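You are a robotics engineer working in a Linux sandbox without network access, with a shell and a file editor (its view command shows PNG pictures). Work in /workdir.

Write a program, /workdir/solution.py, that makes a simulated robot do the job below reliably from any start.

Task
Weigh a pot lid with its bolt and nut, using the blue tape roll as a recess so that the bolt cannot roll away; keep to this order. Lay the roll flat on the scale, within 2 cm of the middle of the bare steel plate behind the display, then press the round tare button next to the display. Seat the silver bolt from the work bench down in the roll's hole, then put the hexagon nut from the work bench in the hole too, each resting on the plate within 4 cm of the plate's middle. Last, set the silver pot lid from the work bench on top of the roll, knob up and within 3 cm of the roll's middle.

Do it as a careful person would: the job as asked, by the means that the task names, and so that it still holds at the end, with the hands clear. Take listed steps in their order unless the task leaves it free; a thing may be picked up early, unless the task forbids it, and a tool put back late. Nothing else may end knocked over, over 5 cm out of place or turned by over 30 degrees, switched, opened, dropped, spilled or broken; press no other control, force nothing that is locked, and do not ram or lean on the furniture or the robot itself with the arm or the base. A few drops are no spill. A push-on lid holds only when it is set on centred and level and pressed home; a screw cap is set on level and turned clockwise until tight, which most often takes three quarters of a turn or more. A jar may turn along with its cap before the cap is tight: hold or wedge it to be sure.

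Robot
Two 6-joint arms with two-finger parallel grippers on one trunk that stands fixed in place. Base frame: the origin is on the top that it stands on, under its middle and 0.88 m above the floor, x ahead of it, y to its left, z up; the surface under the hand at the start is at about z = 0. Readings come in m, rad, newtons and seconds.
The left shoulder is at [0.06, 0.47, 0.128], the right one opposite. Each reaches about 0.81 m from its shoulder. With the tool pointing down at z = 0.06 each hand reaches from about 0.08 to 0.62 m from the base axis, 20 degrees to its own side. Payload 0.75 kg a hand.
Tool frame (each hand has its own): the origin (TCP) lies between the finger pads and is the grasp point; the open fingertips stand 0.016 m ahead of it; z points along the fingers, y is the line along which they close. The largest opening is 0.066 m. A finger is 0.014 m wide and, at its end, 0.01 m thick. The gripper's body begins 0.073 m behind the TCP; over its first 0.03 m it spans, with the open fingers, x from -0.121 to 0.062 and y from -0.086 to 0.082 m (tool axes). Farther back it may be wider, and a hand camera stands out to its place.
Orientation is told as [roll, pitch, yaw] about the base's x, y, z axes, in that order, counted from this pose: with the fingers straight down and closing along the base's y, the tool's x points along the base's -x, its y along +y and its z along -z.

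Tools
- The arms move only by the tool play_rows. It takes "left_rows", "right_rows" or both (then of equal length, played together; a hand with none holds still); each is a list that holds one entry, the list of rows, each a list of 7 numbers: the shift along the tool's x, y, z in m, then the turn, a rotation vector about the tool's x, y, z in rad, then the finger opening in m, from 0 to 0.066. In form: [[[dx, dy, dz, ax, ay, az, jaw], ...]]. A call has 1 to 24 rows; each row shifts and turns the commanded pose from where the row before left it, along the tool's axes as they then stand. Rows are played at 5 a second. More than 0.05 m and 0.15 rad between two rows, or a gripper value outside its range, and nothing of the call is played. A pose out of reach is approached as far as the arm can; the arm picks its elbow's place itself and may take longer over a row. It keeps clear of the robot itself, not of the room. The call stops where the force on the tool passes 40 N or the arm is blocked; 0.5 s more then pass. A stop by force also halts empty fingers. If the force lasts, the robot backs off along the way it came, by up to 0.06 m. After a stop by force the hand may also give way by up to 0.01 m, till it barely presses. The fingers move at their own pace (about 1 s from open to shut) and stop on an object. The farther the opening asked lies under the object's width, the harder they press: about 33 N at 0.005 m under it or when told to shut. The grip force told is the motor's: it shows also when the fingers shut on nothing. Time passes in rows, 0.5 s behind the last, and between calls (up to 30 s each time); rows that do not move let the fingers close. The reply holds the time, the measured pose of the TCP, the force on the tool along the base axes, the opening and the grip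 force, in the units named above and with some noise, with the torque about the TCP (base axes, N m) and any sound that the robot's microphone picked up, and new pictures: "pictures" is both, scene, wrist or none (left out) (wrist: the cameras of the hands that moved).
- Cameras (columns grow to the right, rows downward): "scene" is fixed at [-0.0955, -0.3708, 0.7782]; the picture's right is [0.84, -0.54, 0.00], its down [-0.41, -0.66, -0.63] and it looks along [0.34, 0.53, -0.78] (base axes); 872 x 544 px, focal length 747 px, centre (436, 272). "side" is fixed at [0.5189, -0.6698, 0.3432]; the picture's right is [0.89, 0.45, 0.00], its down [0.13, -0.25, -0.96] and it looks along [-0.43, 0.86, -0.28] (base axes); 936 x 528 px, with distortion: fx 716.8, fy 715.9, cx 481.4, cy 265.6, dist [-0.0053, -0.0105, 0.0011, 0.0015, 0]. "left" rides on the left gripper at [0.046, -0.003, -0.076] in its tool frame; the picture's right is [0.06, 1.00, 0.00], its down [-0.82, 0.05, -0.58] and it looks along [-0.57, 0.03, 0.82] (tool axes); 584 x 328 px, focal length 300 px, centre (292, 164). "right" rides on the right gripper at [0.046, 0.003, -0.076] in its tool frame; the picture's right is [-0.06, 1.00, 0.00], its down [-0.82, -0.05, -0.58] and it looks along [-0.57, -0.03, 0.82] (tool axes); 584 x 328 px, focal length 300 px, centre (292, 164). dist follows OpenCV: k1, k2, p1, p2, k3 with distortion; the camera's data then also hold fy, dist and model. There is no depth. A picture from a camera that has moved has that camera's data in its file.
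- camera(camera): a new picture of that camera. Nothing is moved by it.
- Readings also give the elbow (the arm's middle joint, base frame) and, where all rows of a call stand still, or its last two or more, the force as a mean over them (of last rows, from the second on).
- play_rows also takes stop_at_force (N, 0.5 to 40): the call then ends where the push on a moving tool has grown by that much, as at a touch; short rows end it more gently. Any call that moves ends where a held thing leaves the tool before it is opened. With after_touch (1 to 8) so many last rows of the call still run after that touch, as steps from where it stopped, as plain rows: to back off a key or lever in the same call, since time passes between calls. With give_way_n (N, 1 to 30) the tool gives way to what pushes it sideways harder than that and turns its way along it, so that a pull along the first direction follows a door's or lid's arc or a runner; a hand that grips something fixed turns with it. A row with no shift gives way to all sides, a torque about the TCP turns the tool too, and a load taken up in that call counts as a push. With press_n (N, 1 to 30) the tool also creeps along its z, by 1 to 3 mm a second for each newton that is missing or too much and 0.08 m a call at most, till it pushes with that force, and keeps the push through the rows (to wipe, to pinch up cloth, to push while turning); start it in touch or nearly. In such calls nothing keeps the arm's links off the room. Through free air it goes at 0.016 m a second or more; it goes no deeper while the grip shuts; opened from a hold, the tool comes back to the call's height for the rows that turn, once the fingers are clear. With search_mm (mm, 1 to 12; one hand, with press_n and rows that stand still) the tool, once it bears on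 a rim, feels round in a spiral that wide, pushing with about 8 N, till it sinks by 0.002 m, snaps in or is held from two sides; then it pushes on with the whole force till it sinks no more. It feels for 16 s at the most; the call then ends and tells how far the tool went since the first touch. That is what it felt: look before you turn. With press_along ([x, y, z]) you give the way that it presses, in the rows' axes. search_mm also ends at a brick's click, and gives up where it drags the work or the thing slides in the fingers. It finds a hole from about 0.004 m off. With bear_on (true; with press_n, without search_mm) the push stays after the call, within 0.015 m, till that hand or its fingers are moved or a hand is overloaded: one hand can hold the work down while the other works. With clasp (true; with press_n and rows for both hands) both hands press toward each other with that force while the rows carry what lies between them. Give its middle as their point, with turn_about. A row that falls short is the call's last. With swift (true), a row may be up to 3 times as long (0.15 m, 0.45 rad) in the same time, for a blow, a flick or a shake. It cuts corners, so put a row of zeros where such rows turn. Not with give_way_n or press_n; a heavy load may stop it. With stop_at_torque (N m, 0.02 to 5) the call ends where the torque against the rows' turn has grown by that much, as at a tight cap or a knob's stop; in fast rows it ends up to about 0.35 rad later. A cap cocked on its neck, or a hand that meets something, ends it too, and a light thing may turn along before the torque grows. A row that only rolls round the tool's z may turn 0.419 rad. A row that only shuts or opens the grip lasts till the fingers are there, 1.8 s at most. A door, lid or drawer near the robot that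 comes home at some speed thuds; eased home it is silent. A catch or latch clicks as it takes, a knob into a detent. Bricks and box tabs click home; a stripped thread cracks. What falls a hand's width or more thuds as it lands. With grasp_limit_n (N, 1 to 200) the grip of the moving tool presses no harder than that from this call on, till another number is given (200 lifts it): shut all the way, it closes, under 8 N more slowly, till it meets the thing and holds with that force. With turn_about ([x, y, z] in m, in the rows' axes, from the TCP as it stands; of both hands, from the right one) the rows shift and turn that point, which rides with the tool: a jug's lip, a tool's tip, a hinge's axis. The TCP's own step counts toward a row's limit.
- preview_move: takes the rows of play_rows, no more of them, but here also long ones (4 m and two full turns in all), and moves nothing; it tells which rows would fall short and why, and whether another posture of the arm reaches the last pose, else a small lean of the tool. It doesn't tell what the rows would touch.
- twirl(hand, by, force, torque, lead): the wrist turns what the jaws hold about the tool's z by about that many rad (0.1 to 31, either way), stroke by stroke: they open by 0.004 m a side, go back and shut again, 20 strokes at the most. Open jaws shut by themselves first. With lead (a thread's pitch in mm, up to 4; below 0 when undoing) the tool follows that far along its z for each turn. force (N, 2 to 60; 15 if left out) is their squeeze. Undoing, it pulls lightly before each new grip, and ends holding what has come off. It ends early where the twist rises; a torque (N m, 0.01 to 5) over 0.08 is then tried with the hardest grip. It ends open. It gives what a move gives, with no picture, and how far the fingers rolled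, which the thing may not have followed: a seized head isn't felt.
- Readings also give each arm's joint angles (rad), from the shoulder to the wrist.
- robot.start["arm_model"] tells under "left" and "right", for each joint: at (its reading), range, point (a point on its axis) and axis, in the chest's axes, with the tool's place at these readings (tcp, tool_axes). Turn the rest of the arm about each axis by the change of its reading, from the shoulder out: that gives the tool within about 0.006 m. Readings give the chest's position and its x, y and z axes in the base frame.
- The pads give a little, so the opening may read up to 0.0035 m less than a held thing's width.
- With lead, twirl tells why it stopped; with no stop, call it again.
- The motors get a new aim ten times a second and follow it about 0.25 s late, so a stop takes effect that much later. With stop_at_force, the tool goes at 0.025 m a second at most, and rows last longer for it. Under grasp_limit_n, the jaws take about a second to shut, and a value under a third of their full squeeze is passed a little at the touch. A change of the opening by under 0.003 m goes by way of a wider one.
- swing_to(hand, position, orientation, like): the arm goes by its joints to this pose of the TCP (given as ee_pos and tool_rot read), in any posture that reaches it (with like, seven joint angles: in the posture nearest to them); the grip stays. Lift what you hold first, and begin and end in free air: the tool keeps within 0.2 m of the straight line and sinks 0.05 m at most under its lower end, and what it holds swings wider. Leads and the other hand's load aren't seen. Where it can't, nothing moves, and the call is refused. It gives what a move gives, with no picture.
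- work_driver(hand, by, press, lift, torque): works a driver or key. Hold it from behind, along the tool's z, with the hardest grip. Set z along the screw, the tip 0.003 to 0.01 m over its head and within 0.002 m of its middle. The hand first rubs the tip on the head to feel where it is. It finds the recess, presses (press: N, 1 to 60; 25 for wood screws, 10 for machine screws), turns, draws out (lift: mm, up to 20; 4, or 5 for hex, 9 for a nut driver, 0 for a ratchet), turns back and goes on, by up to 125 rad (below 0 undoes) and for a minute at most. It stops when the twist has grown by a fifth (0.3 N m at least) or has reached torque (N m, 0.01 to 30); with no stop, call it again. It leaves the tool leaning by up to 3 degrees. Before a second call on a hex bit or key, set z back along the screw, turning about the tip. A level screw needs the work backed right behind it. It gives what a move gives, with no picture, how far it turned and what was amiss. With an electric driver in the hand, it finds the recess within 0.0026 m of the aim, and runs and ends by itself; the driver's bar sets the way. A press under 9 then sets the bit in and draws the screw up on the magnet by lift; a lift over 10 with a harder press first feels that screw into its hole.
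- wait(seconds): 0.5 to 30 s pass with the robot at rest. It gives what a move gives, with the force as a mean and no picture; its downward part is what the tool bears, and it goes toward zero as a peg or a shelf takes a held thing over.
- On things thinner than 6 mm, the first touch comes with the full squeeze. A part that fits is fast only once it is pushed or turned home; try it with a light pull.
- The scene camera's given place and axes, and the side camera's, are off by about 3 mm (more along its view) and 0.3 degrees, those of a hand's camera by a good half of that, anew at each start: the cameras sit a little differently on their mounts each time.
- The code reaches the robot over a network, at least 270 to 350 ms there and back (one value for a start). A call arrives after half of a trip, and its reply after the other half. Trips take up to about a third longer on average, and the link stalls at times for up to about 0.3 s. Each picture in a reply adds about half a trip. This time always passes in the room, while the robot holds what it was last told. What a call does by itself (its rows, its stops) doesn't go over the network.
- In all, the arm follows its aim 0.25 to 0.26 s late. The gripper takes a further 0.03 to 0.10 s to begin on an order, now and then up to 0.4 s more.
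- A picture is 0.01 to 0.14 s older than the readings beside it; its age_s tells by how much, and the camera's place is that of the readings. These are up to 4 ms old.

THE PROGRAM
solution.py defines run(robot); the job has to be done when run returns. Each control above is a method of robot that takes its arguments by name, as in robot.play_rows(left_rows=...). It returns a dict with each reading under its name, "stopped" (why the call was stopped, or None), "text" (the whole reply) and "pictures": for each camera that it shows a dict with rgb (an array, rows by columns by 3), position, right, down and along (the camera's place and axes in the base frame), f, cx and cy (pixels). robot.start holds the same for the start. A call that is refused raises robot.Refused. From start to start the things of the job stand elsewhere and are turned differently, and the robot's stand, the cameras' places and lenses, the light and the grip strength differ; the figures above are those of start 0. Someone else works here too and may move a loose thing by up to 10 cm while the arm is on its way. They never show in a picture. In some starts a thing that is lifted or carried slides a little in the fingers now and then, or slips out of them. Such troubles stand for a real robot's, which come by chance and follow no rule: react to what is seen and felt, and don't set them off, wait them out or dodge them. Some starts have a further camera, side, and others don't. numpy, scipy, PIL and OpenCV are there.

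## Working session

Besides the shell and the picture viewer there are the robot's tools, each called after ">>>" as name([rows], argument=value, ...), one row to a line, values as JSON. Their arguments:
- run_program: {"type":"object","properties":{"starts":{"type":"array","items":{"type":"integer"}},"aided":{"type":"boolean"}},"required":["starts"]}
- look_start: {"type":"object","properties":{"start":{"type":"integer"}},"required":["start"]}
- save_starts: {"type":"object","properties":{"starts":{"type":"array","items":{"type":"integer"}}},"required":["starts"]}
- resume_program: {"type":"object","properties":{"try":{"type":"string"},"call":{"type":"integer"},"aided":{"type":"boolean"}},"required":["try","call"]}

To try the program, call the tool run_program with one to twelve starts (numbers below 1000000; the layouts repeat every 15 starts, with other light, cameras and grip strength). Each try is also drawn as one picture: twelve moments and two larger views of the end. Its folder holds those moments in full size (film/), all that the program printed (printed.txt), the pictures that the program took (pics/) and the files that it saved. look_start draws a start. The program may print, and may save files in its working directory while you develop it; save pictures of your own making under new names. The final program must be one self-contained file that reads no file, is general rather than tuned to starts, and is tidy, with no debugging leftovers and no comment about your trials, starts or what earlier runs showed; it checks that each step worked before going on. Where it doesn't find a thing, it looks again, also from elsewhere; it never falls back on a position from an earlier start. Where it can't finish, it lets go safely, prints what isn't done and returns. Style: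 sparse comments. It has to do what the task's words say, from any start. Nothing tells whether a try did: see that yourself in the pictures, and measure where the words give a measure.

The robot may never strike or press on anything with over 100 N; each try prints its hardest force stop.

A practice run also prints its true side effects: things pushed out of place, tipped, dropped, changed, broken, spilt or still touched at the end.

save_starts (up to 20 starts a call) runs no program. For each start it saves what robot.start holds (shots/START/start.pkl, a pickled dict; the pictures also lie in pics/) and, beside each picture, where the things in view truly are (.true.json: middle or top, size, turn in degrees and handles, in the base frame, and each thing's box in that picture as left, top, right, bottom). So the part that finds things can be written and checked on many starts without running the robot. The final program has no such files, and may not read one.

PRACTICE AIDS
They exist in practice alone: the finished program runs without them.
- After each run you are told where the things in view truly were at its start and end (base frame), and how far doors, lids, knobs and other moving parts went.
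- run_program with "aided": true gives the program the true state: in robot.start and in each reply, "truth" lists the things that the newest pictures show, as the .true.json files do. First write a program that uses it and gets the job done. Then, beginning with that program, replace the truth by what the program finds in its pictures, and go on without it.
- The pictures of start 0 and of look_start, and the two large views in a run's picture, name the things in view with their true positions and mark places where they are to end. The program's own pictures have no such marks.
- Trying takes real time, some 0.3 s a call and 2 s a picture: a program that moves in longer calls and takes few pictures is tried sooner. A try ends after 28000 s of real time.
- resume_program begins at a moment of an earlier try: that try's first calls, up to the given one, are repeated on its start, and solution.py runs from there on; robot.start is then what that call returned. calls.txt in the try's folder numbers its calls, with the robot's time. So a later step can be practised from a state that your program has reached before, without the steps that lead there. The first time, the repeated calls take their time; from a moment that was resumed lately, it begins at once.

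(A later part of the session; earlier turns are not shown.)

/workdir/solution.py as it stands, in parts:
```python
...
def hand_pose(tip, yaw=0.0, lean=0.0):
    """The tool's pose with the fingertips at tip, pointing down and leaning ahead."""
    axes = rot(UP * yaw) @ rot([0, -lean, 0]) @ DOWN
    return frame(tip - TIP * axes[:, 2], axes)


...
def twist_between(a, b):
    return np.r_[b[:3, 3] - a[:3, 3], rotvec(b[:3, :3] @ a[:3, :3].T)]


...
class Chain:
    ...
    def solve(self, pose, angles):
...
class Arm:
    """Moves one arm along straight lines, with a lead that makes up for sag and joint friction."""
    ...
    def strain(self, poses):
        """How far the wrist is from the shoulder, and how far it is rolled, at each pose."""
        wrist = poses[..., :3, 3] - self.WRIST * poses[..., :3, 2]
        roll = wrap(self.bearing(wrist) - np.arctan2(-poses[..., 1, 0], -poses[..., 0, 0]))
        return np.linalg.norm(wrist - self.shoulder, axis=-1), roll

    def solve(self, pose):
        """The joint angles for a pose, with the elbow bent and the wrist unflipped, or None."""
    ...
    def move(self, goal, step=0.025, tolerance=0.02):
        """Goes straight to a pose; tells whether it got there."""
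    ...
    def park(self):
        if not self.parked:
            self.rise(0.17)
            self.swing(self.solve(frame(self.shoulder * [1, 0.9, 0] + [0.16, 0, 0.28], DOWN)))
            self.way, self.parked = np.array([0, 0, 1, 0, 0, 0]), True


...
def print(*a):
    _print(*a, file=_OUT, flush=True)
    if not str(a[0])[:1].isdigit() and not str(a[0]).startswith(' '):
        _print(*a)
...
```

```bash
cd /workdir && sed -n '/DROP bolt at 37/,$p' runs/015_start39/trace.txt | cut -c1-200 | grep -v "follow V.* \(roll\|scale\)\|in_place roll" | head -30; cat dev/t22.py
```

```text
DROP bolt at 37 mm
   MOVED 178 bolt [0.298, -0.059, 0.072] -> [0.325, -0.058, 0.046] tilt 94
179 place  !! dropped on purpose
bolt: dropped on purpose
185 spot V31 bolt -> M0([313.7 22.6 41.8 y-177 t0] m0.35 l0.75) true [325.5 -60.6 37.5 y-42 t0] t94
187 spot V32 bolt -> M0([325.0 -66.7 42.8 y101 t0] m0.35 l0.70) true [325.5 -60.6 37.5 y-42 t0] t94
189 spot V33 bolt -> M7([324.7 -58.8 18.1 y40 t0] m0.52 l0.70) true [325.5 -60.6 37.5 y-42 t0] t94
189 in_place bolt7 -> False true [325.5 -60.6 17.5 y-42 t0] t94
189 plan bolt7 True -> ((right bolt7 [-1.6 -1.6 52.5 y45 lean8]) 0.0295 True) true [325.5 -60.6 17.5 y-42 t0] t94
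191 follow V34 bolt7 -> None M7([324.7 -58.3 18.2 y39 t0] m0.26 l0.70) true [325.5 -60.6 17.5 y-42 t0] t94
191 pick (right bolt7 [-1.6 -1.6 52.5 y45 lean8]) 0.0295 !! it is no longer there
bolt: it is no longer there
193 spot V35 bolt -> M0([326.5 -67.8 43.4 y99 t0] m0.35 l0.70) true [325.5 -60.6 37.5 y-42 t0] t94
195 spot V36 bolt -> M7([323.8 -59.2 19.1 y36 t0] m0.53 l0.70) true [325.5 -60.6 37.5 y-42 t0] t94
195 in_place bolt7 -> False true [325.5 -60.6 17.5 y-42 t0] t94
195 plan bolt7 True -> ((right bolt7 [-1.6 -1.6 52.5 y45 lean8]) 0.0295 True) true [325.5 -60.6 17.5 y-42 t0] t94
197 follow V37 bolt7 -> None M7([324.8 -58.4 18.5 y31 t0] m0.26 l0.70) true [325.5 -60.6 17.5 y-42 t0] t94
197 pick (right bolt7 [-1.6 -1.6 52.5 y45 lean8]) 0.0295 !! it is no longer there
bolt: it is no longer there
199 spot V38 bolt -> M7([324.9 -59.0 18.2 y36 t0] m0.54 l0.70) true [325.5 -60.6 37.5 y-42 t0] t94
199 in_place bolt7 -> False true [325.5 -60.6 17.5 y-42 t0] t94
199 plan bolt7 True -> ((right bolt7 [-1.6 -1.6 52.5 y45 lean8]) 0.0295 True) true [325.5 -60.6 17.5 y-42 t0] t94
201 follow V39 bolt7 -> None M7([325.0 -57.8 19.3 y38 t0] m0.27 l0.70) true [325.5 -60.6 17.5 y-42 t0] t94
201 pick (right bolt7 [-1.6 -1.6 52.5 y45 lean8]) 0.0295 !! it is no longer there
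bolt: it is no longer there
203 spot V40 bolt -> M2([335.1 -59.5 18.4 y-127 t0] m0.42 l0.78) true [325.5 -60.6 37.5 y-42 t0] t94
205 spot V41 bolt -> M7([324.1 -58.1 17.7 y38 t0] m0.25 l0.70) true [325.5 -60.6 37.5 y-42 t0] t94
207 spot V42 bolt -> M7([323.2 -59.4 20.4 y35 t0] m0.57 l0.73) true [325.5 -60.6 37.5 y-42 t0] t94
207 in_place bolt7 -> False true [325.5 -60.6 17.5 y-42 t0] t94
207 plan bolt7 True -> ((right bolt7 [-1.6 -1.6 52.5 y45 lean8]) 0.0295 True) true [325.5 -60.6 17.5 y-42 t0] t94
from dbg import *
import sys
# crops of given views: RUN:k:name ...
ims=[]
for a in sys.argv[1:]:
    run,k,name=a.split(':'); V=views(run); v=V[int(k)]; tr=v.d['truth'][NAMES[name]]; p=frame(tr['centre']+v.d['off'])
    half=int(.06*300/np.linalg.norm((p-v.pose)[:3,3]))
    im=v.rgb.copy(); im[v.valid==0]=im[v.valid==0]//2+np.uint8([0,40,0]); im=cv2.resize(im,None,fx=3,fy=3,interpolation=cv2.INTER_CUBIC)
    ims.append(label(crop(v,im,p,half*3,3,300),'%s V%d %s t%d'%(run.split('start')[1],v.d and V.index(v),name,tr['tilt'])))
sheet(ims,4)
```

```bash
cd /workdir/dev && python3 t22.py 015_start39:31:bolt 015_start39:32:bolt 015_start39:33:bolt 015_start39:34:bolt 015_start39:36:bolt 015_start39:37:bolt 015_start43:30:nut 015_start43:31:nut && cd .. && sed -n '/DROP bolt at 45/,$p' runs/015_start42/trace.txt | cut -c1-200 | grep -v "follow V.* \(roll\|scale\|lid\) -> \[\|in_place roll 0.005 -> True" | head -120
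```

```text
DROP bolt at 45 mm
   MOVED 132 bolt [0.302, -0.107, 0.063] -> [0.334, -0.066, 0.039] tilt 65
133 place  !! dropped on purpose
bolt: dropped on purpose
139 spot V26 bolt -> M4([334.2 -67.1 19.2 y56 t0] m0.65 l0.91) true [331.7 -65.9 30.5 y61 t0] t65
139 in_place bolt4 -> False true [331.7 -65.9 30.5 y61 t0] t65
139 plan bolt4 True -> ((right bolt4 [-14.7 0.0 25.8 y0 lean16]) 0.0295 True) true [331.7 -65.9 30.5 y61 t0] t65
142 follow V27 bolt4 -> None M4([335.6 -65.2 18.4 y57 t0] m0.45 l0.73) true [331.7 -65.9 30.5 y61 t0] t65
142 pick (right bolt4 [-14.7 0.0 25.8 y0 lean16]) 0.0295 !! it is no longer there
bolt: it is no longer there
145 spot V28 bolt -> M3([333.4 -67.1 17.9 y57 t0] m0.59 l0.75) true [331.7 -65.9 30.5 y61 t0] t65
145 in_place bolt3 -> False true [331.7 -65.9 30.5 y61 t0] t65
145 plan bolt3 True -> ((right bolt3 [-13.6 0.0 28.2 y0 lean16]) 0.0295 True) true [331.7 -65.9 30.5 y61 t0] t65
147 follow V29 bolt3 -> [334.8 -66.0 18.0 y57 t0] M3([334.8 -66.0 18.0 y57 t0] m0.60 l0.75) true [331.7 -65.9 30.5 y61 t0] t65
152   lower [327.4 -77.4 46.2 y57 lean16] (0.03 0.015 0.006) -> True err [0.1 0.8 0.1]
153 pick (right bolt3 [-13.6 0.0 28.2 y0 lean16]) 0.0295 -> None grip [-13.2 -0.0 27.1 y0 lean16] o8.3 true [331.7 -65.9 30.5 y62 t0] t66
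159   lower [207.6 -280.5 27.1 y115 lean16] (0.034 0.022 0.013) -> True err [-0.5 -0.1  4.4]
164   touch 0.014 0.0025 -> True at [206.6 -278.8 24.6 y115 lean16] o8.5
164 set_down [202.1 -268.5 0.0 y115 t0] -> True grip [-13.2 -0.0 27.1 y0 lean16] o8.5
   MOVED 165 bolt [0.204, -0.27, 0.019] -> [0.203, -0.267, 0.008] tilt 60
170 spot V30 bolt -> M0([200.1 -262.6 -1.9 y114 t0] m0.79 l1.00) true [199.7 -266.9 -0.5 y118 t0] t60
170 in_place bolt -> False true [199.7 -266.9 -0.5 y118 t0] t60
170 plan bolt False -> ((right bolt [2.6 0.0 18.2 y0 lean16]) 0.0295 False) true [199.7 -266.9 -0.5 y118 t0] t60
173 follow V31 bolt -> [199.4 -263.3 0.2 y115 t0] M0([199.4 -263.3 0.2 y115 t0] m0.85 l1.00) true [199.7 -266.9 -0.5 y118 t0] t60
178   lower [198.3 -261.0 18.2 y115 lean16] (0.03 0.015 0.006) -> True err [ 1.1 -0.2  1.8]
   STOP 179 stopped in row 1 (right hand): the force on the tool passed its limit at 40 N (the readings are from after the stop); the commanded pose is now the measured one
179 pick (right bolt [2.6 0.0 18.2 y0 lean16]) 0.0295 !! stopped in row 1 (right hand): the force on the tool passed its limit at 40 N (the readings are from after the stop); the commanded pose is now
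bolt: stopped in row 1 (right hand): the force on the tool passed its limit at 40 N (the readings are from after the stop); the commanded pose is now the measured one
185 spot V32 bolt -> M0([200.8 -263.2 -0.4 y115 t0] m0.54 l1.00) true [201.7 -265.9 -0.5 y118 t0] t60
185 follow V32 roll -> None M0([322.3 -73.1 14.2 y0 t0] m0.05 l0.00) true [321.7 -77.9 18.5 y-126 t0] t0
187 spot V33 roll -> M0([322.0 -77.5 17.3 y-0 t0] m0.94 l1.00) true [321.7 -77.9 18.5 y-126 t0] t0
187 in_place bolt -> False true [201.7 -265.9 -0.5 y118 t0] t60
187 plan bolt False -> ((right bolt [-3.0 0.0 18.0 y0 lean0]) 0.0295 False) true [201.7 -265.9 -0.5 y118 t0] t60
190 follow V34 bolt -> [201.0 -263.7 -0.1 y115 t0] M0([201.0 -263.7 -0.1 y115 t0] m0.74 l1.00) true [201.7 -265.9 -0.5 y118 t0] t60
195   lower [202.3 -266.4 18.0 y115 lean0] (0.03 0.015 0.006) -> True err [-0.  -0.4  0.7]
196 pick (right bolt [-3.0 0.0 18.0 y0 lean0]) 0.0295 -> None grip [-3.1 0.0 18.7 y0 lean0] o8.2 true [201.7 -265.9 -0.5 y119 t0] t60
DROP bolt at 9 mm
   MOVED 199 bolt [0.316, -0.077, 0.066] -> [0.325, -0.079, 0.026] tilt 60
200 place  !! dropped on purpose
bolt: dropped on purpose
206 spot V35 bolt -> M0([323.8 -79.9 20.4 y33 t0] m0.90 l0.96) true [322.7 -78.9 17.5 y37 t0] t60
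206 in_place bolt -> True true [322.7 -78.9 17.5 y37 t0] t60
208 spot V36 nut -> M0([187.8 29.4 0.7 y54 t0] m0.74 l1.00) true [185.7 28.1 0.0 y175 t0] t0
208 in_place nut -> False true [185.7 28.1 0.0 y175 t0] t0
208 plan nut False -> ((right nut [-1.1 -1.9 18.5 y60 lean8]) 0.032 False) true [185.7 28.1 0.0 y175 t0] t0
211 follow V37 nut -> [187.7 29.9 0.9 y56 t0] M0([187.7 29.9 0.9 y56 t0] m0.82 l1.00) true [185.7 28.1 0.0 y175 t0] t0
216   lower [188.6 27.9 18.5 y116 lean8] (0.03 0.015 0.006) -> True err [-0.1  0.6  1.7]
217 pick (right nut [-1.1 -1.9 18.5 y60 lean8]) 0.032 -> None grip [-0.8 -1.5 20.2 y60 lean8] o15.4 true [185.7 28.1 0.0 y175 t0] t0
DROP nut at 68 mm
   MOVED 220 nut [0.266, -0.025, 0.069] -> [0.265, -0.025, 0.022] tilt 0
221 place  !! dropped on purpose
nut: dropped on purpose
227 follow V38 bolt -> None M0([326.7 -74.9 20.3 y-146 t0] m0.01 l0.00) true [322.7 -78.9 17.5 y37 t0] t60
227 spot V38 nut -> M0([264.4 -23.3 17.8 y2 t0] m0.39 l0.70) true [262.7 -24.9 18.0 y-180 t0] t0
229 follow V39 bolt -> [323.6 -79.1 21.1 y33 t0] M0([323.6 -79.1 21.1 y33 t0] m0.71 l0.99) true [322.7 -78.9 17.5 y37 t0] t60
229 spot V39 nut -> M0([264.1 -23.9 18.5 y0 t0] m0.68 l0.79) true [262.7 -24.9 18.0 y-180 t0] t0
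229 in_place nut -> False true [262.7 -24.9 18.0 y-180 t0] t0
229 plan nut False -> ((left nut [-2.2 3.8 18.8 y-60 lean16]) 0.032 True) true [262.7 -24.9 18.0 y-180 t0] t0
233 follow V40 nut -> [263.3 -23.4 18.6 y-1 t0] M0([263.3 -23.4 18.6 y-1 t0] m0.62 l0.76) true [262.7 -24.9 18.0 y-180 t0] t0
238   lower [261.1 -19.5 36.8 y-61 lean16] (0.03 0.015 0.006) -> True err [ 0.1 -0.  -0.7]
239 pick (left nut [-2.2 3.8 18.8 y-60 lean16]) 0.032 -> None grip [-2.2 3.8 17.4 y-60 lean16] o15.2 true [260.7 -25.9 18.0 y179 t0] t0
245   lower [185.8 33.8 17.4 y-64 lean16] (0.034 0.022 0.013) -> True err [0.2 0.6 4.7]
249   touch 0.014 0.0025 -> True at [186.3 33.2 17.8 y-65 lean16] o15.2
249 set_down [187.7 29.9 0.0 y-4 t0] -> True grip [-2.2 3.8 17.4 y-60 lean16] o15.2
255 spot V41 nut -> M0([188.9 29.1 1.2 y-4 t0] m0.88 l1.00) true [189.7 28.1 0.0 y175 t0] t0
255 in_place nut -> False true [189.7 28.1 0.0 y175 t0] t0
255 plan nut False -> ((right nut [3.1 -3.1 18.8 y135 lean16]) 0.032 False) true [189.7 28.1 0.0 y175 t0] t0
260 follow V42 nut -> [191.1 31.0 1.2 y-5 t0] M0([191.1 31.0 1.2 y-5 t0] m0.82 l1.00) true [189.7 28.1 0.0 y175 t0] t0
265   lower [193.9 27.7 18.8 y130 lean16] (0.03 0.015 0.006) -> True err [-0.2  0.3  2.4]
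266 pick (right nut [3.1 -3.1 18.8 y135 lean16]) 0.032 -> None grip [3.1 -3.1 20.8 y135 lean16] o16.8 true [191.7 30.1 0.0 y177 t0] t0
DROP nut at 49 mm
   MOVED 269 nut [0.292, -0.046, 0.068] -> [0.292, -0.046, 0.047] tilt 0
270 place  !! dropped on purpose
nut: dropped on purpose
276 follow V43 bolt -> [323.2 -79.7 21.5 y32 t0] M0([323.2 -79.7 21.5 y32 t0] m0.92 l1.00) true [322.7 -78.9 17.5 y37 t0] t60
276 spot V43 nut -> M0([291.0 -46.4 42.9 y13 t0] m0.67 l0.80) true [289.7 -45.9 43.0 y72 t0] t0
276 in_place nut -> False true [289.7 -45.9 43.0 y72 t0] t0
276 plan nut False -> ((right nut [0.0 0.0 18.0 y60 lean0]) 0.032 True) true [289.7 -45.9 43.0 y72 t0] t0
278 follow V44 nut -> None M0([291.5 -45.6 42.1 y10 t0] m0.58 l0.70) true [289.7 -45.9 43.0 y72 t0] t0
278 pick (right nut [0.0 0.0 18.0 y60 lean0]) 0.032 !! it is no longer there
nut: it is no longer there
280 follow V45 bolt -> [324.1 -80.0 21.6 y33 t0] M0([324.1 -80.0 21.6 y33 t0] m0.78 l0.79) true [322.7 -78.9 17.5 y37 t0] t60
280 spot V45 nut -> M0([291.7 -45.8 42.5 y8 t0] m0.59 l0.71) true [289.7 -45.9 43.0 y72 t0] t0
280 in_place nut -> False true [289.7 -45.9 43.0 y72 t0] t0
280 plan nut False -> ((right nut [0.0 0.0 18.0 y60 lean0]) 0.032 True) true [289.7 -45.9 43.0 y72 t0] t0
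282 follow V46 nut -> [291.7 -45.8 42.5 y10 t0] M0([291.7 -45.8 42.5 y10 t0] m0.58 l0.70) true [289.7 -45.9 43.0 y72 t0] t0
287   lower [291.7 -45.8 60.2 y70 lean0] (0.03 0.015 0.006) -> True err [ 1.4 -0.9  0.7]
   MOVED 288 masking tape [0.324, -0.078, 0.031] -> [0.339, -0.061, 0.031] tilt 0
   MOVED 288 bolt [0.325, -0.079, 0.026] -> [0.346, -0.055, 0.026] tilt 60
288 pick (right nut [0.0 0.0 18.0 y60 lean0]) 0.032 -> None grip [-0.2 -0.3 17.9 y60 lean0] o17.2 true [293.7 -42.9 43.0 y74 t0] t0
   MOVED 289 masking tape [0.339, -0.061, 0.031] -> [0.337, -0.064, 0.051] tilt 1
   MOVED 290 masking tape [0.337, -0.064, 0.051] -> [0.23, 0.051, 0.054] tilt 0
   MOVED 292 masking tape [0.23, 0.05, 0.052] -> [0.229, 0.052, 0.027] tilt 7
   SLIDE 292 nut [-3.5  2.  13.   0. ] [-4.3  2.  14.6  7. ] o17.1
   SLIDE 293 nut [-4.3  2.  14.6  7. ] [-4.4  2.  14.4 15. ] o17.1
293   lower [187.8 29.6 17.9 y116 lean0] (0.034 0.022 0.013) -> False err [-3.3  3.1 33.4]
293 set_down [187.7 29.9 0.0 y56 t0] -> False grip [-0.2 -0.3 17.9 y60 lean0] o17.1
296   touch 0.15 0.004 -> True at [183.9 33.6 50.4 y116 lean2] o17.2
302 spot V47 nut -> M0([183.5 61.6 -0.1 y24 t0] m0.46 l0.58) true [177.7 40.1 37.0 y111 t0] t10
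304 spot V48 nut -> M0([170.0 58.9 0.9 y20 t0] m0.57 l1.00) true [177.7 40.1 37.0 y111 t0] t10
306 spot V49 nut -> M0([184.4 38.1 32.9 y57 t2] m0.41 l0.70) true [177.7 40.1 37.0 y111 t0] t10
310 survey nut (V50 V51) -> ([152.9 50.0 0.0 y41 t0] [216.4 528.2 0.0 y41 t0]) true [177.7 40.1 37.0 y111 t0] t10
312 spot V52 nut -> M0([180.2 36.9 32.7 y57 t2] m0.42 l0.79) true [177.7 40.1 37.0 y111 t0] t10
314 spot V53 nut -> M1([210.4 538.5 0.1 y-0 t0] m0.26 l1.00) true [177.7 40.1 37.0 y111 t0] t10
318 spot V54 nut -> M0([304.9 -107.9 42.5 y18 t0] m0.32 l0.70) true [177.7 40.1 37.0 y111 t0] t10
320 follow V55 roll -> None M0([321.1 -73.3 17.4 y0 t0] m0.02 l0.00) true [222.7 50.1 9.5 y-58 t0] t10
320 follow V55 bolt -> None M0([328.2 -71.2 22.5 y-137 t0] m0.00 l0.00) true [341.7 -58.9 17.5 y63 t0] t60
320 spot V55 nut -> M1([410.4 -63.1 18.8 y80 t0] m0.32 l0.70) true [177.7 40.1 37.0 y111 t0] t10
322 spot V56 nut -> M1([111.4 -275.8 -0.2 y139 t0] m0.14 l0.35) true [177.7 40.1 37.0 y111 t0] t10
324 spot V57 nut -> M1([416.8 -338.8 -0.4 y-2 t0] m0.31 l0.77) true [177.7 40.1 37.0 y111 t0] t10
326 spot V58 nut -> M0([181.1 71.7 0.7 y21 t0] m0.54 l0.75) true [177.7 40.1 37.0 y111 t0] t10
328 follow V59 roll -> None M0([317.8 -78.4 17.0 y0 t0] m0.03 l0.00) true [222.7 50.1 9.5 y-58 t0] t10
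328 follow V59 bolt -> None M0([328.4 -74.0 21.7 y-147 t0] m0.07 l0.86) true [341.7 -58.9 17.5 y63 t0] t60
328 spot V59 nut -> M1([346.7 -58.1 18.0 y63 t0] m0.37 l0.83) true [177.7 40.1 37.0 y111 t0] t10
332 spot V60 nut -> M0([182.1 35.4 33.0 y56 t2] m0.31 l0.70) true [177.7 40.1 37.0 y111 t0] t10
334 spot V61 nut -> M1([405.6 242.2 0.6 y11 t0] m0.20 l0.05) true [177.7 40.1 37.0 y111 t0] t10
336 spot V62 nut -> M1([214.4 245.2 -0.1 y117 t0] m0.16 l0.00) true [177.7 40.1 37.0 y111 t0] t10
338 spot V63 nut -> M1([398.7 357.4 -0.7 y-1 t0] m0.19 l0.05) true [177.7 40.1 37.0 y111 t0] t10
Stopped: the nut was not found. Not done: nut in the roll, lid on the roll.
END calls 340 time 810 real 1574
```

View /tmp/a.png

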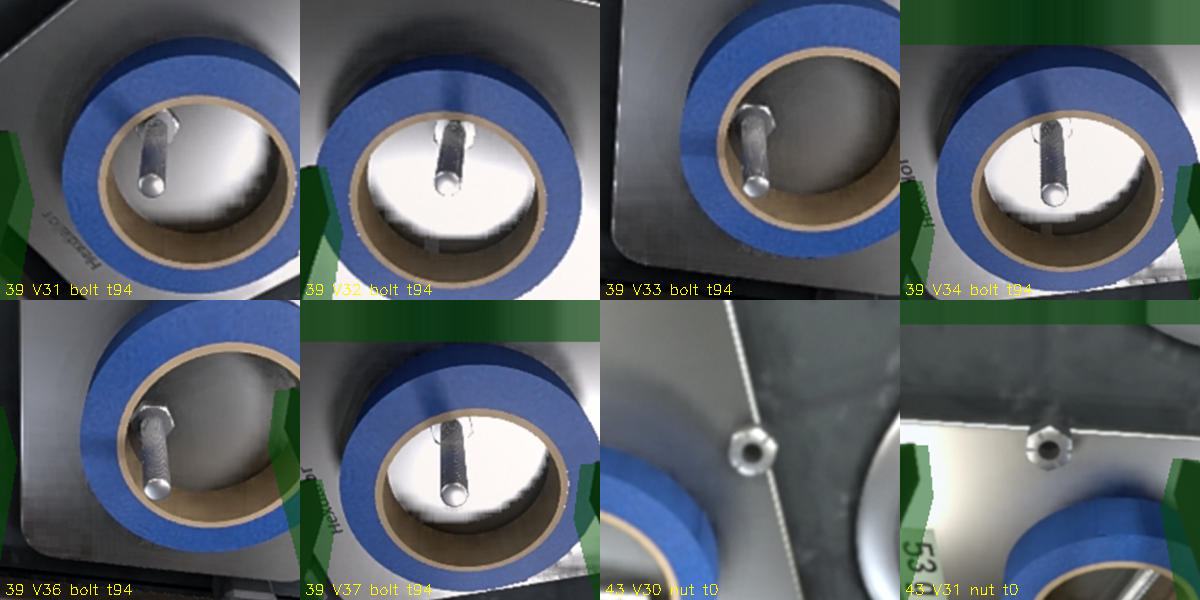

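```bash
cd /workdir && sed -n '/DROP bolt at 12/,$p' runs/015_start36/trace.txt | cut -c1-170 | grep -v "follow V.* \(roll\|scale\|lid\) -> \[\|in_place roll 0.005 -> True\|^[0-9]* touch\|in_place nut -> False" | head -150 | sed 's/ true / T /'
```

```text
DROP bolt at 12 mm
   MOVED 173 bolt [0.305, -0.083, 0.068] -> [0.296, -0.075, 0.036] tilt 119
174 place  !! dropped on purpose
bolt: dropped on purpose
180 spot V27 bolt -> M4([298.4 -78.9 17.0 y-120 t0] m0.52 l0.70) T [296.2 -79.2 27.5 y-123 t0] t119
180 in_place bolt4 -> False T [296.2 -79.2 27.5 y-123 t0] t119
180 plan bolt4 True -> ((right bolt4 [-10.3 0.0 25.0 y-180 lean0]) 0.0195 True) T [296.2 -79.2 27.5 y-123 t0] t119
183 follow V28 bolt4 -> [299.2 -80.0 17.7 y-120 t0] M4([299.2 -80.0 17.7 y-120 t0] m0.56 l0.72) T [296.2 -79.2 27.5 y-123 t0] t119
187   lower [304.4 -71.1 43.0 y60 lean0] (0.03 0.015 0.006) -> False err [ 0.   3.  16.3]
187 pick (right bolt4 [-10.3 0.0 25.0 y-180 lean0]) 0.0195 !! the fingers met something
bolt: the fingers met something
192 spot V29 bolt -> M4([299.3 -79.5 18.4 y-118 t0] m0.48 l0.70) T [297.2 -79.2 27.5 y-123 t0] t119
192 in_place bolt4 -> False T [297.2 -79.2 27.5 y-123 t0] t119
192 plan bolt4 True -> ((right bolt4 [-12.5 0.0 25.6 y-180 lean8]) 0.0195 True) T [297.2 -79.2 27.5 y-123 t0] t119
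195 follow V30 bolt4 -> [299.2 -80.1 17.9 y-120 t0] M4([299.2 -80.1 17.9 y-120 t0] m0.53 l0.73) T [297.2 -79.2 27.5 y-123 t0] t119
200   lower [305.4 -69.2 43.6 y60 lean8] (0.03 0.015 0.006) -> True err [-0.3  0.3 -0.4]
201 pick (right bolt4 [-12.5 0.0 25.6 y-180 lean8]) 0.0195 -> None grip [-12.5 0.0 24.9 y-180 lean8] o8.1 T [296.2 -78.2 27.5 y-122 t0] t119
207   lower [193.6 -273.4 24.9 y110 lean8] (0.034 0.022 0.013) -> True err [-0.9 -0.   5.9]
216   touch 0.014 0.0025 -> True at [195.7 -273.3 17.1 y110 lean8] o8.2
216 set_down [197.8 -285.2 0.0 y-70 t0] -> True grip [-12.5 0.0 24.9 y-180 lean8] o8.2
222 spot V31 bolt -> M0([198.9 -283.6 -0.9 y-69 t0] m0.74 l1.00) T [198.2 -286.2 -2.5 y-72 t0] t120
222 follow V31 roll -> None M0([317.0 -72.8 16.9 y-0 t0] m0.50 l1.00) T [315.2 -74.2 18.5 y2 t0] t0
224 spot V32 roll -> M0([315.6 -74.4 17.5 y-0 t0] m0.94 l1.00) T [315.2 -74.2 18.5 y2 t0] t0
224 in_place bolt -> False T [198.2 -286.2 -2.5 y-72 t0] t120
224 plan bolt False -> ((right bolt [-0.8 -0.0 18.6 y-180 lean8]) 0.0295 False) T [198.2 -286.2 -2.5 y-72 t0] t120
227 follow V33 bolt -> [199.3 -283.8 -0.9 y-69 t0] M0([199.3 -283.8 -0.9 y-69 t0] m0.67 l1.00) T [198.2 -286.2 -2.5 y-72 t0] t120
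232   lower [199.1 -283.1 18.6 y111 lean8] (0.03 0.015 0.006) -> True err [-0.8 -1.1  0. ]
233 pick (right bolt [-0.8 -0.0 18.6 y-180 lean8]) 0.0295 -> None grip [0.3 -0.0 17.3 y-180 lean8] o8.4 T [196.2 -286.2 -2.5 y-72 t0] t119
239   lower [312.1 -68.0 35.3 y25 lean8] (0.034 0.022 0.013) -> True err [-2.5 -0.   5.4]
243   touch 0.014 0.0025 -> True at [310.8 -67.3 35.4 y25 lean8] o8.5
243 set_down [312.3 -67.9 18.0 y-155 t0] -> True grip [0.3 -0.0 17.3 y-180 lean8] o8.5
245 place  -> None
248 spot V35 bolt -> M0([308.3 -66.9 18.4 y-154 t0] m0.60 l0.70) T [307.2 -66.2 15.5 y-157 t0] t120
248 in_place bolt -> True T [307.2 -66.2 15.5 y-157 t0] t120
250 spot V36 nut -> M0([216.7 50.9 0.3 y32 t0] m0.91 l1.00) T [215.2 51.8 0.0 y32 t0] t0
250 plan nut False -> ((right nut [2.2 -3.8 18.8 y-60 lean16]) 0.032 False) T [215.2 51.8 0.0 y32 t0] t0
253 follow V37 nut -> [217.2 52.2 0.1 y32 t0] M0([217.2 52.2 0.1 y32 t0] m0.95 l1.00) T [215.2 51.8 0.0 y32 t0] t0
258   lower [221.1 50.2 18.8 y-28 lean16] (0.03 0.015 0.006) -> True err [2.7 1.2 2.3]
259 pick (right nut [2.2 -3.8 18.8 y-60 lean16]) 0.032 -> None grip [3.0 -5.2 20.5 y-60 lean16] o15.5 T [216.2 53.8 0.0 y33 t0] t0
   SLIDE 261 nut [ 1.8 -1.8 17.6  0. ] [ 0.5  1.8 17.8  1. ] o15.5
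DROP nut at 58 mm
   MOVED 262 nut [0.283, -0.037, 0.068] -> [0.279, -0.038, 0.047] tilt 0
263 place  !! dropped on purpose
nut: dropped on purpose
269 follow V38 bolt -> [308.4 -67.8 18.7 y-154 t0] M0([308.4 -67.8 18.7 y-154 t0] m0.71 l0.81) T [307.2 -66.2 15.5 y-157 t0] t120
269 spot V38 nut -> M1([291.9 -78.4 18.7 y28 t0] m0.49 l0.76) T [279.2 -42.2 43.0 y166 t0] t0
271 follow V39 bolt -> [307.7 -66.7 18.5 y-154 t0] M0([307.7 -66.7 18.5 y-154 t0] m0.73 l0.84) T [307.2 -66.2 15.5 y-157 t0] t120
271 spot V39 nut -> M0([279.7 -41.6 42.2 y47 t0] m0.77 l0.76) T [279.2 -42.2 43.0 y166 t0] t0
271 plan nut False -> ((left nut [1.1 1.9 18.5 y-120 lean8]) 0.032 True) T [279.2 -42.2 43.0 y166 t0] t0
275 follow V40 nut -> [279.6 -41.4 43.0 y46 t0] M0([279.6 -41.4 43.0 y46 t0] m0.74 l0.79) T [279.2 -42.2 43.0 y166 t0] t0
280   lower [279.0 -39.2 60.8 y-74 lean8] (0.03 0.015 0.006) -> True err [-0.4  0.1 -0.6]
281 pick (left nut [1.1 1.9 18.5 y-120 lean8]) 0.032 -> None grip [1.1 1.9 17.4 y-120 lean8] o15.4 T [278.2 -42.2 43.0 y166 t0] t0
288   lower [217.1 54.4 17.4 y-88 lean8] (0.034 0.022 0.013) -> True err [0.5 1.3 4.7]
292   touch 0.014 0.0025 -> True at [217.9 54.3 16.8 y-88 lean8] o15.4
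292 set_down [217.2 52.2 0.0 y32 t0] -> True grip [1.1 1.9 17.4 y-120 lean8] o15.4
298 spot V41 nut -> M0([217.6 51.2 0.5 y32 t0] m0.90 l1.00) T [217.2 49.8 0.0 y152 t0] t0
298 plan nut False -> ((right nut [2.2 -3.8 18.8 y-60 lean16]) 0.032 False) T [217.2 49.8 0.0 y152 t0] t0
303 follow V42 nut -> [218.8 50.7 0.2 y32 t0] M0([218.8 50.7 0.2 y32 t0] m0.95 l1.00) T [217.2 49.8 0.0 y152 t0] t0
308   lower [222.7 48.7 18.8 y-28 lean16] (0.03 0.015 0.006) -> True err [-1.2 -0.1 -1.1]
309 pick (right nut [2.2 -3.8 18.8 y-60 lean16]) 0.032 -> None grip [1.6 -2.8 17.2 y-60 lean16] o15.5 T [216.2 49.8 0.0 y152 t0] t0
DROP nut at 43 mm
   MOVED 312 nut [0.294, -0.051, 0.067] -> [0.294, -0.051, 0.022] tilt 0
313 place  !! dropped on purpose
nut: dropped on purpose
319 follow V43 bolt -> [308.1 -66.9 18.7 y-154 t0] M0([308.1 -66.9 18.7 y-154 t0] m0.72 l0.79) T [307.2 -66.2 15.5 y-157 t0] t120
319 spot V43 nut -> M0([294.6 -55.1 18.4 y46 t0] m0.55 l0.70) T [294.2 -55.2 18.0 y-74 t0] t0
319 plan nut False -> ((right nut [0.0 0.0 18.0 y0 lean0]) 0.024 True) T [294.2 -55.2 18.0 y-74 t0] t0
322 follow V44 nut -> [295.3 -55.4 17.5 y46 t0] M0([295.3 -55.4 17.5 y46 t0] m0.65 l0.70) T [294.2 -55.2 18.0 y-74 t0] t0
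325   lower [295.3 -55.4 36.0 y46 lean0] (0.03 0.015 0.006) -> False err [ 2.7  1.9 23.3]
325 pick (right nut [0.0 0.0 18.0 y0 lean0]) 0.024 !! the fingers met something
nut: the fingers met something
330 follow V45 bolt -> [307.7 -68.0 19.1 y-154 t0] M0([307.7 -68.0 19.1 y-154 t0] m0.65 l0.72) T [307.2 -66.2 15.5 y-157 t0] t120
330 spot V45 nut -> M0([294.7 -55.6 17.9 y47 t0] m0.66 l0.70) T [294.2 -55.2 18.0 y-74 t0] t0
330 plan nut False -> ((right nut [-0.0 -4.4 18.8 y90 lean16]) 0.024 True) T [294.2 -55.2 18.0 y-74 t0] t0
333 follow V46 nut -> [295.4 -55.2 18.2 y45 t0] M0([295.4 -55.2 18.2 y45 t0] m0.76 l0.74) T [294.2 -55.2 18.0 y-74 t0] t0
336   lower [298.5 -58.3 36.8 y135 lean16] (0.03 0.015 0.006) -> False err [ 0.3  1.9 21.3]
336 pick (right nut [-0.0 -4.4 18.8 y90 lean16]) 0.024 !! the fingers met something
nut: the fingers met something
341 follow V47 bolt -> [308.6 -67.9 19.1 y-153 t0] M0([308.6 -67.9 19.1 y-153 t0] m0.65 l0.72) T [307.2 -66.2 15.5 y-157 t0] t120
341 spot V47 nut -> M0([295.1 -55.8 18.5 y44 t0] m0.67 l0.73) T [294.2 -55.2 18.0 y-74 t0] t0
341 plan nut False -> ((right nut [-0.0 -4.4 18.8 y90 lean16]) 0.024 True) T [294.2 -55.2 18.0 y-74 t0] t0
344 follow V48 nut -> [295.4 -55.2 18.2 y44 t0] M0([295.4 -55.2 18.2 y44 t0] m0.74 l0.76) T [294.2 -55.2 18.0 y-74 t0] t0
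349   lower [298.5 -58.4 36.8 y134 lean16] (0.03 0.015 0.006) -> True err [0.2 0.3 0.8]
350 pick (right nut [-0.0 -4.4 18.8 y90 lean16]) 0.024 -> None grip [-0.0 -4.4 18.8 y90 lean16] o17.7 T [294.2 -55.2 18.0 y-75 t0] t0
   SLIDE 352 nut [-0.5  1.5 16.5  1. ] [ 0.7  1.8 13.3  1. ] o17.7
356   lower [215.1 48.3 18.8 y62 lean16] (0.034 0.022 0.013) -> True err [ 0.  -0.5  2.2]
360   touch 0.014 0.0025 -> True at [215.4 48.9 17.3 y62 lean16] o17.7
360 set_down [217.2 52.2 0.0 y-28 t0] -> True grip [-0.0 -4.4 18.8 y90 lean16] o17.7
366 spot V49 nut -> M0([215.9 52.3 0.7 y33 t0] m0.92 l1.00) T [214.2 52.8 0.0 y-146 t0] t0
366 follow V49 scale -> None M0([306.2 -86.2 -0.2 y-0 t0] m0.12 l1.00) T [305.2 -85.2 0.0 y0 t0] t0
368 follow V50 bolt -> [307.5 -67.1 18.8 y-155 t0] M0([307.5 -67.1 18.8 y-155 t0] m0.56 l0.70) T [308.2 -67.2 15.5 y-156 t0] t120
368 spot V50 scale -> M0([304.4 -85.1 0.3 y-0 t0] m0.71 l1.00) T [305.2 -85.2 0.0 y0 t0] t0
368 follow V49 roll -> None M0([310.9 -70.4 17.4 y-0 t0] m0.00 l0.00) T [311.2 -71.2 18.5 y3 t0] t0
370 follow V51 bolt -> [308.8 -68.9 18.6 y-152 t0] M0([308.8 -68.9 18.6 y-152 t0] m0.62 l0.70) T [308.2 -67.2 15.5 y-156 t0] t120
370 spot V51 roll -> M0([311.9 -71.2 17.5 y-0 t0] m0.96 l1.00) T [311.2 -71.2 18.5 y3 t0] t0
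370 plan nut False -> ((right nut [-1.1 -1.9 18.5 y60 lean8]) 0.032 False) T [214.2 52.8 0.0 y-146 t0] t0
373 follow V52 nut -> [216.3 52.3 -0.1 y33 t0] M0([216.3 52.3 -0.1 y33 t0] m0.90 l1.00) T [214.2 52.8 0.0 y-146 t0] t0
378   lower [216.4 50.1 18.5 y93 lean8] (0.03 0.015 0.006) -> True err [0.5 0.2 1.1]
379 pick (right nut [-1.1 -1.9 18.5 y60 lean8]) 0.032 -> None grip [-1.1 -1.8 19.4 y60 lean8] o15.4 T [214.2 52.8 0.0 y-146 t0] t0
DROP nut at 21 mm
   MOVED 382 nut [0.3, -0.047, 0.067] -> [0.301, -0.048, 0.022] tilt 0
383 place  !! dropped on purpose
nut: dropped on purpose
389 follow V53 bolt -> [308.5 -68.0 18.9 y-152 t0] M0([308.5 -68.0 18.9 y-152 t0] m0.82 l0.88) T [308.2 -67.2 15.5 y-156 t0] t120
389 spot V53 nut -> M0([301.1 -51.6 18.8 y-1 t0] m0.80 l0.81) T [301.2 -52.2 18.0 y120 t0] t0
389 plan nut False -> ((right nut [3.3 -5.6 18.7 y120 lean24]) 0.032 True) T [301.2 -52.2 18.0 y120 t0] t0
392 follow V54 nut -> [302.3 -51.2 18.3 y0 t0] M0([302.3 -51.2 18.3 y0 t0] m0.69 l0.73) T [301.2 -52.2 18.0 y120 t0] t0
396   lower [305.6 -56.8 36.7 y120 lean24] (0.03 0.015 0.006) -> False err [ 0.1  3.6 19.5]
396 pick (right nut [3.3 -5.6 18.7 y120 lean24]) 0.032 !! the fingers met something
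nut: the fingers met something
401 follow V55 bolt -> [308.8 -68.6 18.9 y-152 t0] M0([308.8 -68.6 18.9 y-152 t0] m0.67 l0.72) T [308.2 -67.2 15.5 y-156 t0] t120
401 spot V55 nut -> M0([301.9 -51.1 17.4 y58 t0] m0.68 l0.70) T [301.2 -51.2 18.0 y120 t0] t0
401 in_place roll 0.005 -> False T [309.2 -66.2 18.5 y4 t0] t0
roll: it has been displaced
403 spot V56 roll -> M0([309.9 -66.4 17.5 y-0 t0] m0.94 l1.00) T [309.2 -66.2 18.5 y4 t0] t0
403 in_place roll -> False T [309.2 -66.2 18.5 y4 t0] t0
403 plan roll False -> ((right roll [17.9 -44.0 21.7 y30 lean24]) 0.0375 False) T [309.2 -66.2 18.5 y4 t0] t0
411   lower [329.5 -110.9 39.7 y30 lean24] (0.03 0.015 0.006) -> True err [ 0.4  7.3 -0.6]
412 pick (right roll [17.9 -44.0 21.7 y30 lean24]) 0.0375 -> None grip [21.6 -41.8 20.6 y30 lean24] o18.8 T [305.2 -63.2 18.5 y6 t0] t1
419   lower [332.5 -131.1 38.6 y15 lean24] (0.034 0.022 0.013) -> True err [-0.1  7.3  3.7]
421   touch 0.014 0.0025 -> True at [332.6 -122.7 40.9 y14 lean26] o18.5
421 set_down [322.4 -85.2 18.0 y-15 t0] -> True grip [21.6 -41.8 20.6 y30 lean24] o18.5
423 place  -> None
427 spot V58 roll -> M0([319.1 -75.3 22.3 y0 t5] m0.95 l1.00) T [319.2 -76.2 22.5 y-10 t0] t5
427 in_place roll -> False T [319.2 -76.2 22.5 y-10 t0] t5
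427 plan roll False -> ((right roll [-2.2 -47.0 21.5 y0 lean8]) 0.0375 False) T [319.2 -76.2 22.5 y-10 t0] t5
435   lower [318.8 -123.8 40.4 y-0 lean7] (0.03 0.015 0.006) -> True err [ 2.1  4.8 -1.8]
   MOVED 436 bolt [0.308, -0.063, 0.024] -> [0.309, -0.056, 0.024] tilt 120
   MOVED 436 kitchen scale [0.305, -0.081, 0.009] -> [0.305, -0.074, 0.009] tilt 0
436 pick (right roll [-2.2 -47.0 21.5 y0 lean8]) 0.0375 -> None grip [0.6 -47.0 18.3 y0 lean8] o15.9 T [321.2 -75.2 23.5 y-11 t0] t6
   SLIDE 438 masking tape [ 0.8 45.7  6.   8. ] [ 0.9 46.7  6.1  2. ] o15.9
442   lower [323.0 -132.2 36.3 y0 lean8] (0.034 0.022 0.013) -> True err [1.7 5.4 6.8]
446   touch 0.014 0.0025 -> True at [326.0 -124.5 38.0 y0 lean10] o16.8
446 set_down [322.4 -85.2 18.0 y0 t0] -> True grip [0.6 -47.0 18.3 y0 lean8] o16.8
448 place  -> None
452 spot V60 roll -> M0([326.6 -76.8 23.4 y0 t6] m0.96 l1.00) T [327.2 -77.2 23.5 y-13 t0] t6
452 in_place roll -> False T [327.2 -77.2 23.5 y-13 t0] t6
452 plan roll False -> ((right roll [-2.2 -47.0 21.5 y0 lean8]) 0.0375 False) T [327.2 -77.2 23.5 y-13 t0] t6
460   lower [327.1 -124.3 44.9 y-0 lean2] (0.03 0.015 0.006) -> True err [ 0.9  4.7 -3.5]
461 pick (right roll [-2.2 -47.0 21.5 y0 lean8]) 0.0375 -> None grip [-1.3 -47.0 17.2 y0 lean8] o15.6 T [327.2 -74.2 24.5 y-13 t0] t7
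466   lower [321.1 -132.2 35.2 y0 lean8] (0.034 0.022 0.013) -> True err [2.6 6.8 4.2]
468   touch 0.014 0.0025 -> True at [324.2 -124.7 38.3 y-0 lean10] o15.6
468 set_down [322.4 -85.2 18.0 y0 t0] -> True grip [-1.3 -47.0 17.2 y0 lean8] o15.6
470 place  -> None
473 spot V62 roll -> M0([324.5 -76.6 22.3 y0 t5] m0.95 l1.00) T [324.2 -77.2 22.5 y-13 t0] t5
473 in_place roll -> False T [324.2 -77.2 22.5 y-13 t0] t5
473 plan roll False -> ((right roll [-2.2 -47.0 21.5 y0 lean8]) 0.0375 False) T [324.2 -77.2 22.5 y-13 t0] t5
481   lower [323.9 -124.9 40.7 y-0 lean7] (0.03 0.015 0.006) -> True err [ 2.4  5.2 -2.3]
482 pick (right roll [-2.2 -47.0 21.5 y0 lean8]) 0.0375 -> None grip [0.6 -47.0 17.9 y0 lean8] o15.5 T [326.2 -73.2 24.5 y-15 t0] t7
   SLIDE 484 masking tape [ 1.7 45.8  6.   9. ] [ 1.1 46.3  5.6  3. ] o15.5
```

```bash
cd /workdir && ls runs/015_start36 | head; sed -n '385,412p' runs/015_start36/calls.txt | cut -c1-200; grep -c TEXT runs/015_start36/trace.txt; grep -h "  lower" runs/015_start36/trace.txt | sed 's/(0.0[^)]*)//' | awk '{printf "%s | ", $0} NR%2==0 {print ""}' | sed 's/lower//g; s/  */ /g' | cut -c1-200
```

```text
calls.txt
film
film.png
pics
printed.txt
solution.py
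trace.txt
views.pkl
385 866.6 s play_rows
386 868.0 s play_rows
387 869.7 s play_rows
388 871.1 s play_rows
389 872.1 s play_rows
390 879.2 s play_rows
391 880.7 s play_rows
392 881.7 s play_rows
393 883.5 s play_rows
394 885.4 s play_rows
395 887.0 s play_rows
396 888.4 s play_rows
397 890.5 s play_rows
398 892.5 s play_rows
399 896.4 s play_rows
400 898.0 s play_rows
401 899.0 s play_rows
402 903.3 s play_rows
403 904.3 s play_rows
404 907.4 s play_rows
405 908.7 s play_rows
406 909.7 s play_rows
407 911.7 s play_rows
408 913.5 s play_rows
409 915.0 s play_rows
410 916.4 s play_rows
411 917.8 s play_rows
412 919.5 s play_rows
0
34 [284.9 -261.0 21.0 y75 lean0] -> True err [ 1.1 -0.3 -1. ] | 41 [277.7 -73.5 36.8 y75 lean0] -> True err [ 0.1 -0.7 5.9] | 
57 [219.3 -139.9 37.0 y60 lean0] -> True err [-0.7 -0. 4.7] | 79 [198.8 -288.0 18.0 y110 lean0] -> True err [-0.2 1.3 0.1] | 
97 [270.1 -144.1 36.5 y47 lean8] -> True err [-1.4 1.7 1.4] | 104 [196.2 -285.8 19.6 y20 lean8] -> True err [ 0.1 -0.8 5.5] | 
120 [197.3 -280.2 18.6 y110 lean8] -> True err [0.1 0.4 0.2] | 138 [283.9 -109.5 60.1 y14 lean0] -> True err [-0. -0.2 -0.5] | 
146 [202.0 -296.8 41.6 y110 lean0] -> True err [ 0.5 -0.4 5.5] | 169 [197.5 -279.7 18.6 y110 lean8] -> True err [1. 0.1 1. ] | 
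187 [304.4 -71.1 43.0 y60 lean0] -> False err [ 0. 3. 16.3] | 200 [305.4 -69.2 43.6 y60 lean8] -> True err [-0.3 0.3 -0.4] | 
207 [193.6 -273.4 24.9 y110 lean8] -> True err [-0.9 -0. 5.9] | 232 [199.1 -283.1 18.6 y111 lean8] -> True err [-0.8 -1.1 0. ] | 
239 [312.1 -68.0 35.3 y25 lean8] -> True err [-2.5 -0. 5.4] | 258 [221.1 50.2 18.8 y-28 lean16] -> True err [2.7 1.2 2.3] | 
280 [279.0 -39.2 60.8 y-74 lean8] -> True err [-0.4 0.1 -0.6] | 288 [217.1 54.4 17.4 y-88 lean8] -> True err [0.5 1.3 4.7] | 
308 [222.7 48.7 18.8 y-28 lean16] -> True err [-1.2 -0.1 -1.1] | 325 [295.3 -55.4 36.0 y46 lean0] -> False err [ 2.7 1.9 23.3] | 
336 [298.5 -58.3 36.8 y135 lean16] -> False err [ 0.3 1.9 21.3] | 349 [298.5 -58.4 36.8 y134 lean16] -> True err [0.2 0.3 0.8] | 
356 [215.1 48.3 18.8 y62 lean16] -> True err [ 0. -0.5 2.2] | 378 [216.4 50.1 18.5 y93 lean8] -> True err [0.5 0.2 1.1] | 
396 [305.6 -56.8 36.7 y120 lean24] -> False err [ 0.1 3.6 19.5] | 411 [329.5 -110.9 39.7 y30 lean24] -> True err [ 0.4 7.3 -0.6] | 
419 [332.5 -131.1 38.6 y15 lean24] -> True err [-0.1 7.3 3.7] | 435 [318.8 -123.8 40.4 y-0 lean7] -> True err [ 2.1 4.8 -1.8] | 
442 [323.0 -132.2 36.3 y0 lean8] -> True err [1.7 5.4 6.8] | 460 [327.1 -124.3 44.9 y-0 lean2] -> True err [ 0.9 4.7 -3.5] | 
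466 [321.1 -132.2 35.2 y0 lean8] -> True err [2.6 6.8 4.2] | 481 [323.9 -124.9 40.7 y-0 lean7] -> True err [ 2.4 5.2 -2.3] | 
488 [323.0 -132.2 35.9 y0 lean8] -> True err [5.5 9.2 8.8] | 504 [328.7 -118.9 40.9 y-0 lean6] -> True err [ 1.2 4.6 -1.9] | 
510 [322.0 -132.2 36.7 y0 lean8] -> True err [3.3 6. 7.3] | 526 [326.6 -124.9 41.4 y-1 lean16] -> True err [1.6 4.7 0.7] | 
534 [322.6 -132.2 36.9 y0 lean8] -> True err [4.2 9.5 7.1] | 553 [325.1 -122.5 40.6 y-1 lean11] -> True err [3.1 5.4 1.4] | 
560 [324.1 -111.0 36.6 y0 lean0] -> True err [4.4 4.3 8.4] | 579 [301.3 -97.4 41.5 y-32 lean15] -> True err [-0.9 6.4 0.2] | 
587 [324.4 -111.5 36.5 y15 lean16] -> True err [1. 8.4 4.9] | 605 [306.0 -10.2 53.1 y-4 lean32] -> True err [ 0.5 1.2 -0.1] | 
613 [366.9 -57.6 38.1 y-90 lean24] -> False err [ 2.8 -0.9 12.8] | 628 [332.5 -110.1 41.0 y12 lean22] -> True err [ 0.7 -0.6 0. ] | 
635 [328.7 -110.3 39.3 y15 lean16] -> True err [-0.7 1.4 7.5] | 652 [328.2 -109.2 40.6 y12 lean22] -> True err [ 0.8 -1.1 -0.6] | 
659 [328.0 -110.5 38.9 y15 lean16] -> True err [0.2 1.3 7.4] | 678 [286.7 -30.0 50.5 y45 lean9] -> True err [-1.3 0.8 0.9] | 
686 [317.0 -8.8 39.0 y0 lean0] -> False err [ 0.7 1.7 13.8] | 
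```

```bash
cd /workdir && cat src/[a-e]_*.py > solution.py && cat >> solution.py <<'EOF'

def run(robot):
    arms=[Arm(robot,h) for h in ('right','left')]
    arm=arms[0]; arms[1].park()
    first=[True]
    heed=arm.heed
    def heed2(r):
        lines=[l for l in r['text'].split('\n')]
        extra=[l for l in lines if not l.startswith(('time','left_','right_','chest'))]
        if first[0]: print(r['text']); print(list(r)); first[0]=False
        if extra: print('EXTRA',extra)
        return heed(r)
    arm.heed=heed2
    for yaw,lean,z in [(60,0,.12),(120,24,.12),(120,24,.075),(120,24,.15),(30,24,.12),(60,0,.12),(170,24,.12),(60,0,.12),(-60,24,.12),(60,0,.12),(60,-16,.12),(60,0,.12)]:
        g=hand_pose(np.array([.3056,-.0568,z-.016]),np.radians(yaw),np.radians(lean))
        if arm.solve(g) is None: print(yaw,lean,'none'); continue
        try: ok=arm.move(g)
        except Mishap as m: ok=m
        print(yaw,lean,z,ok,'err',np.round(twist_between(g,arm.pose)*1e3,1),'q',np.round(arm.angles,2),'reach %.3f'%arm.strain(g)[0])
    print(np.round(arm.chain.limits,2).tolist())
    r=robot.play_rows(right_rows=[[[-0.045,0,-0.02,0,0,0,0.066]]*8]); print(r['text'],r['stopped'])
EOF
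```

```text
(no output)
```

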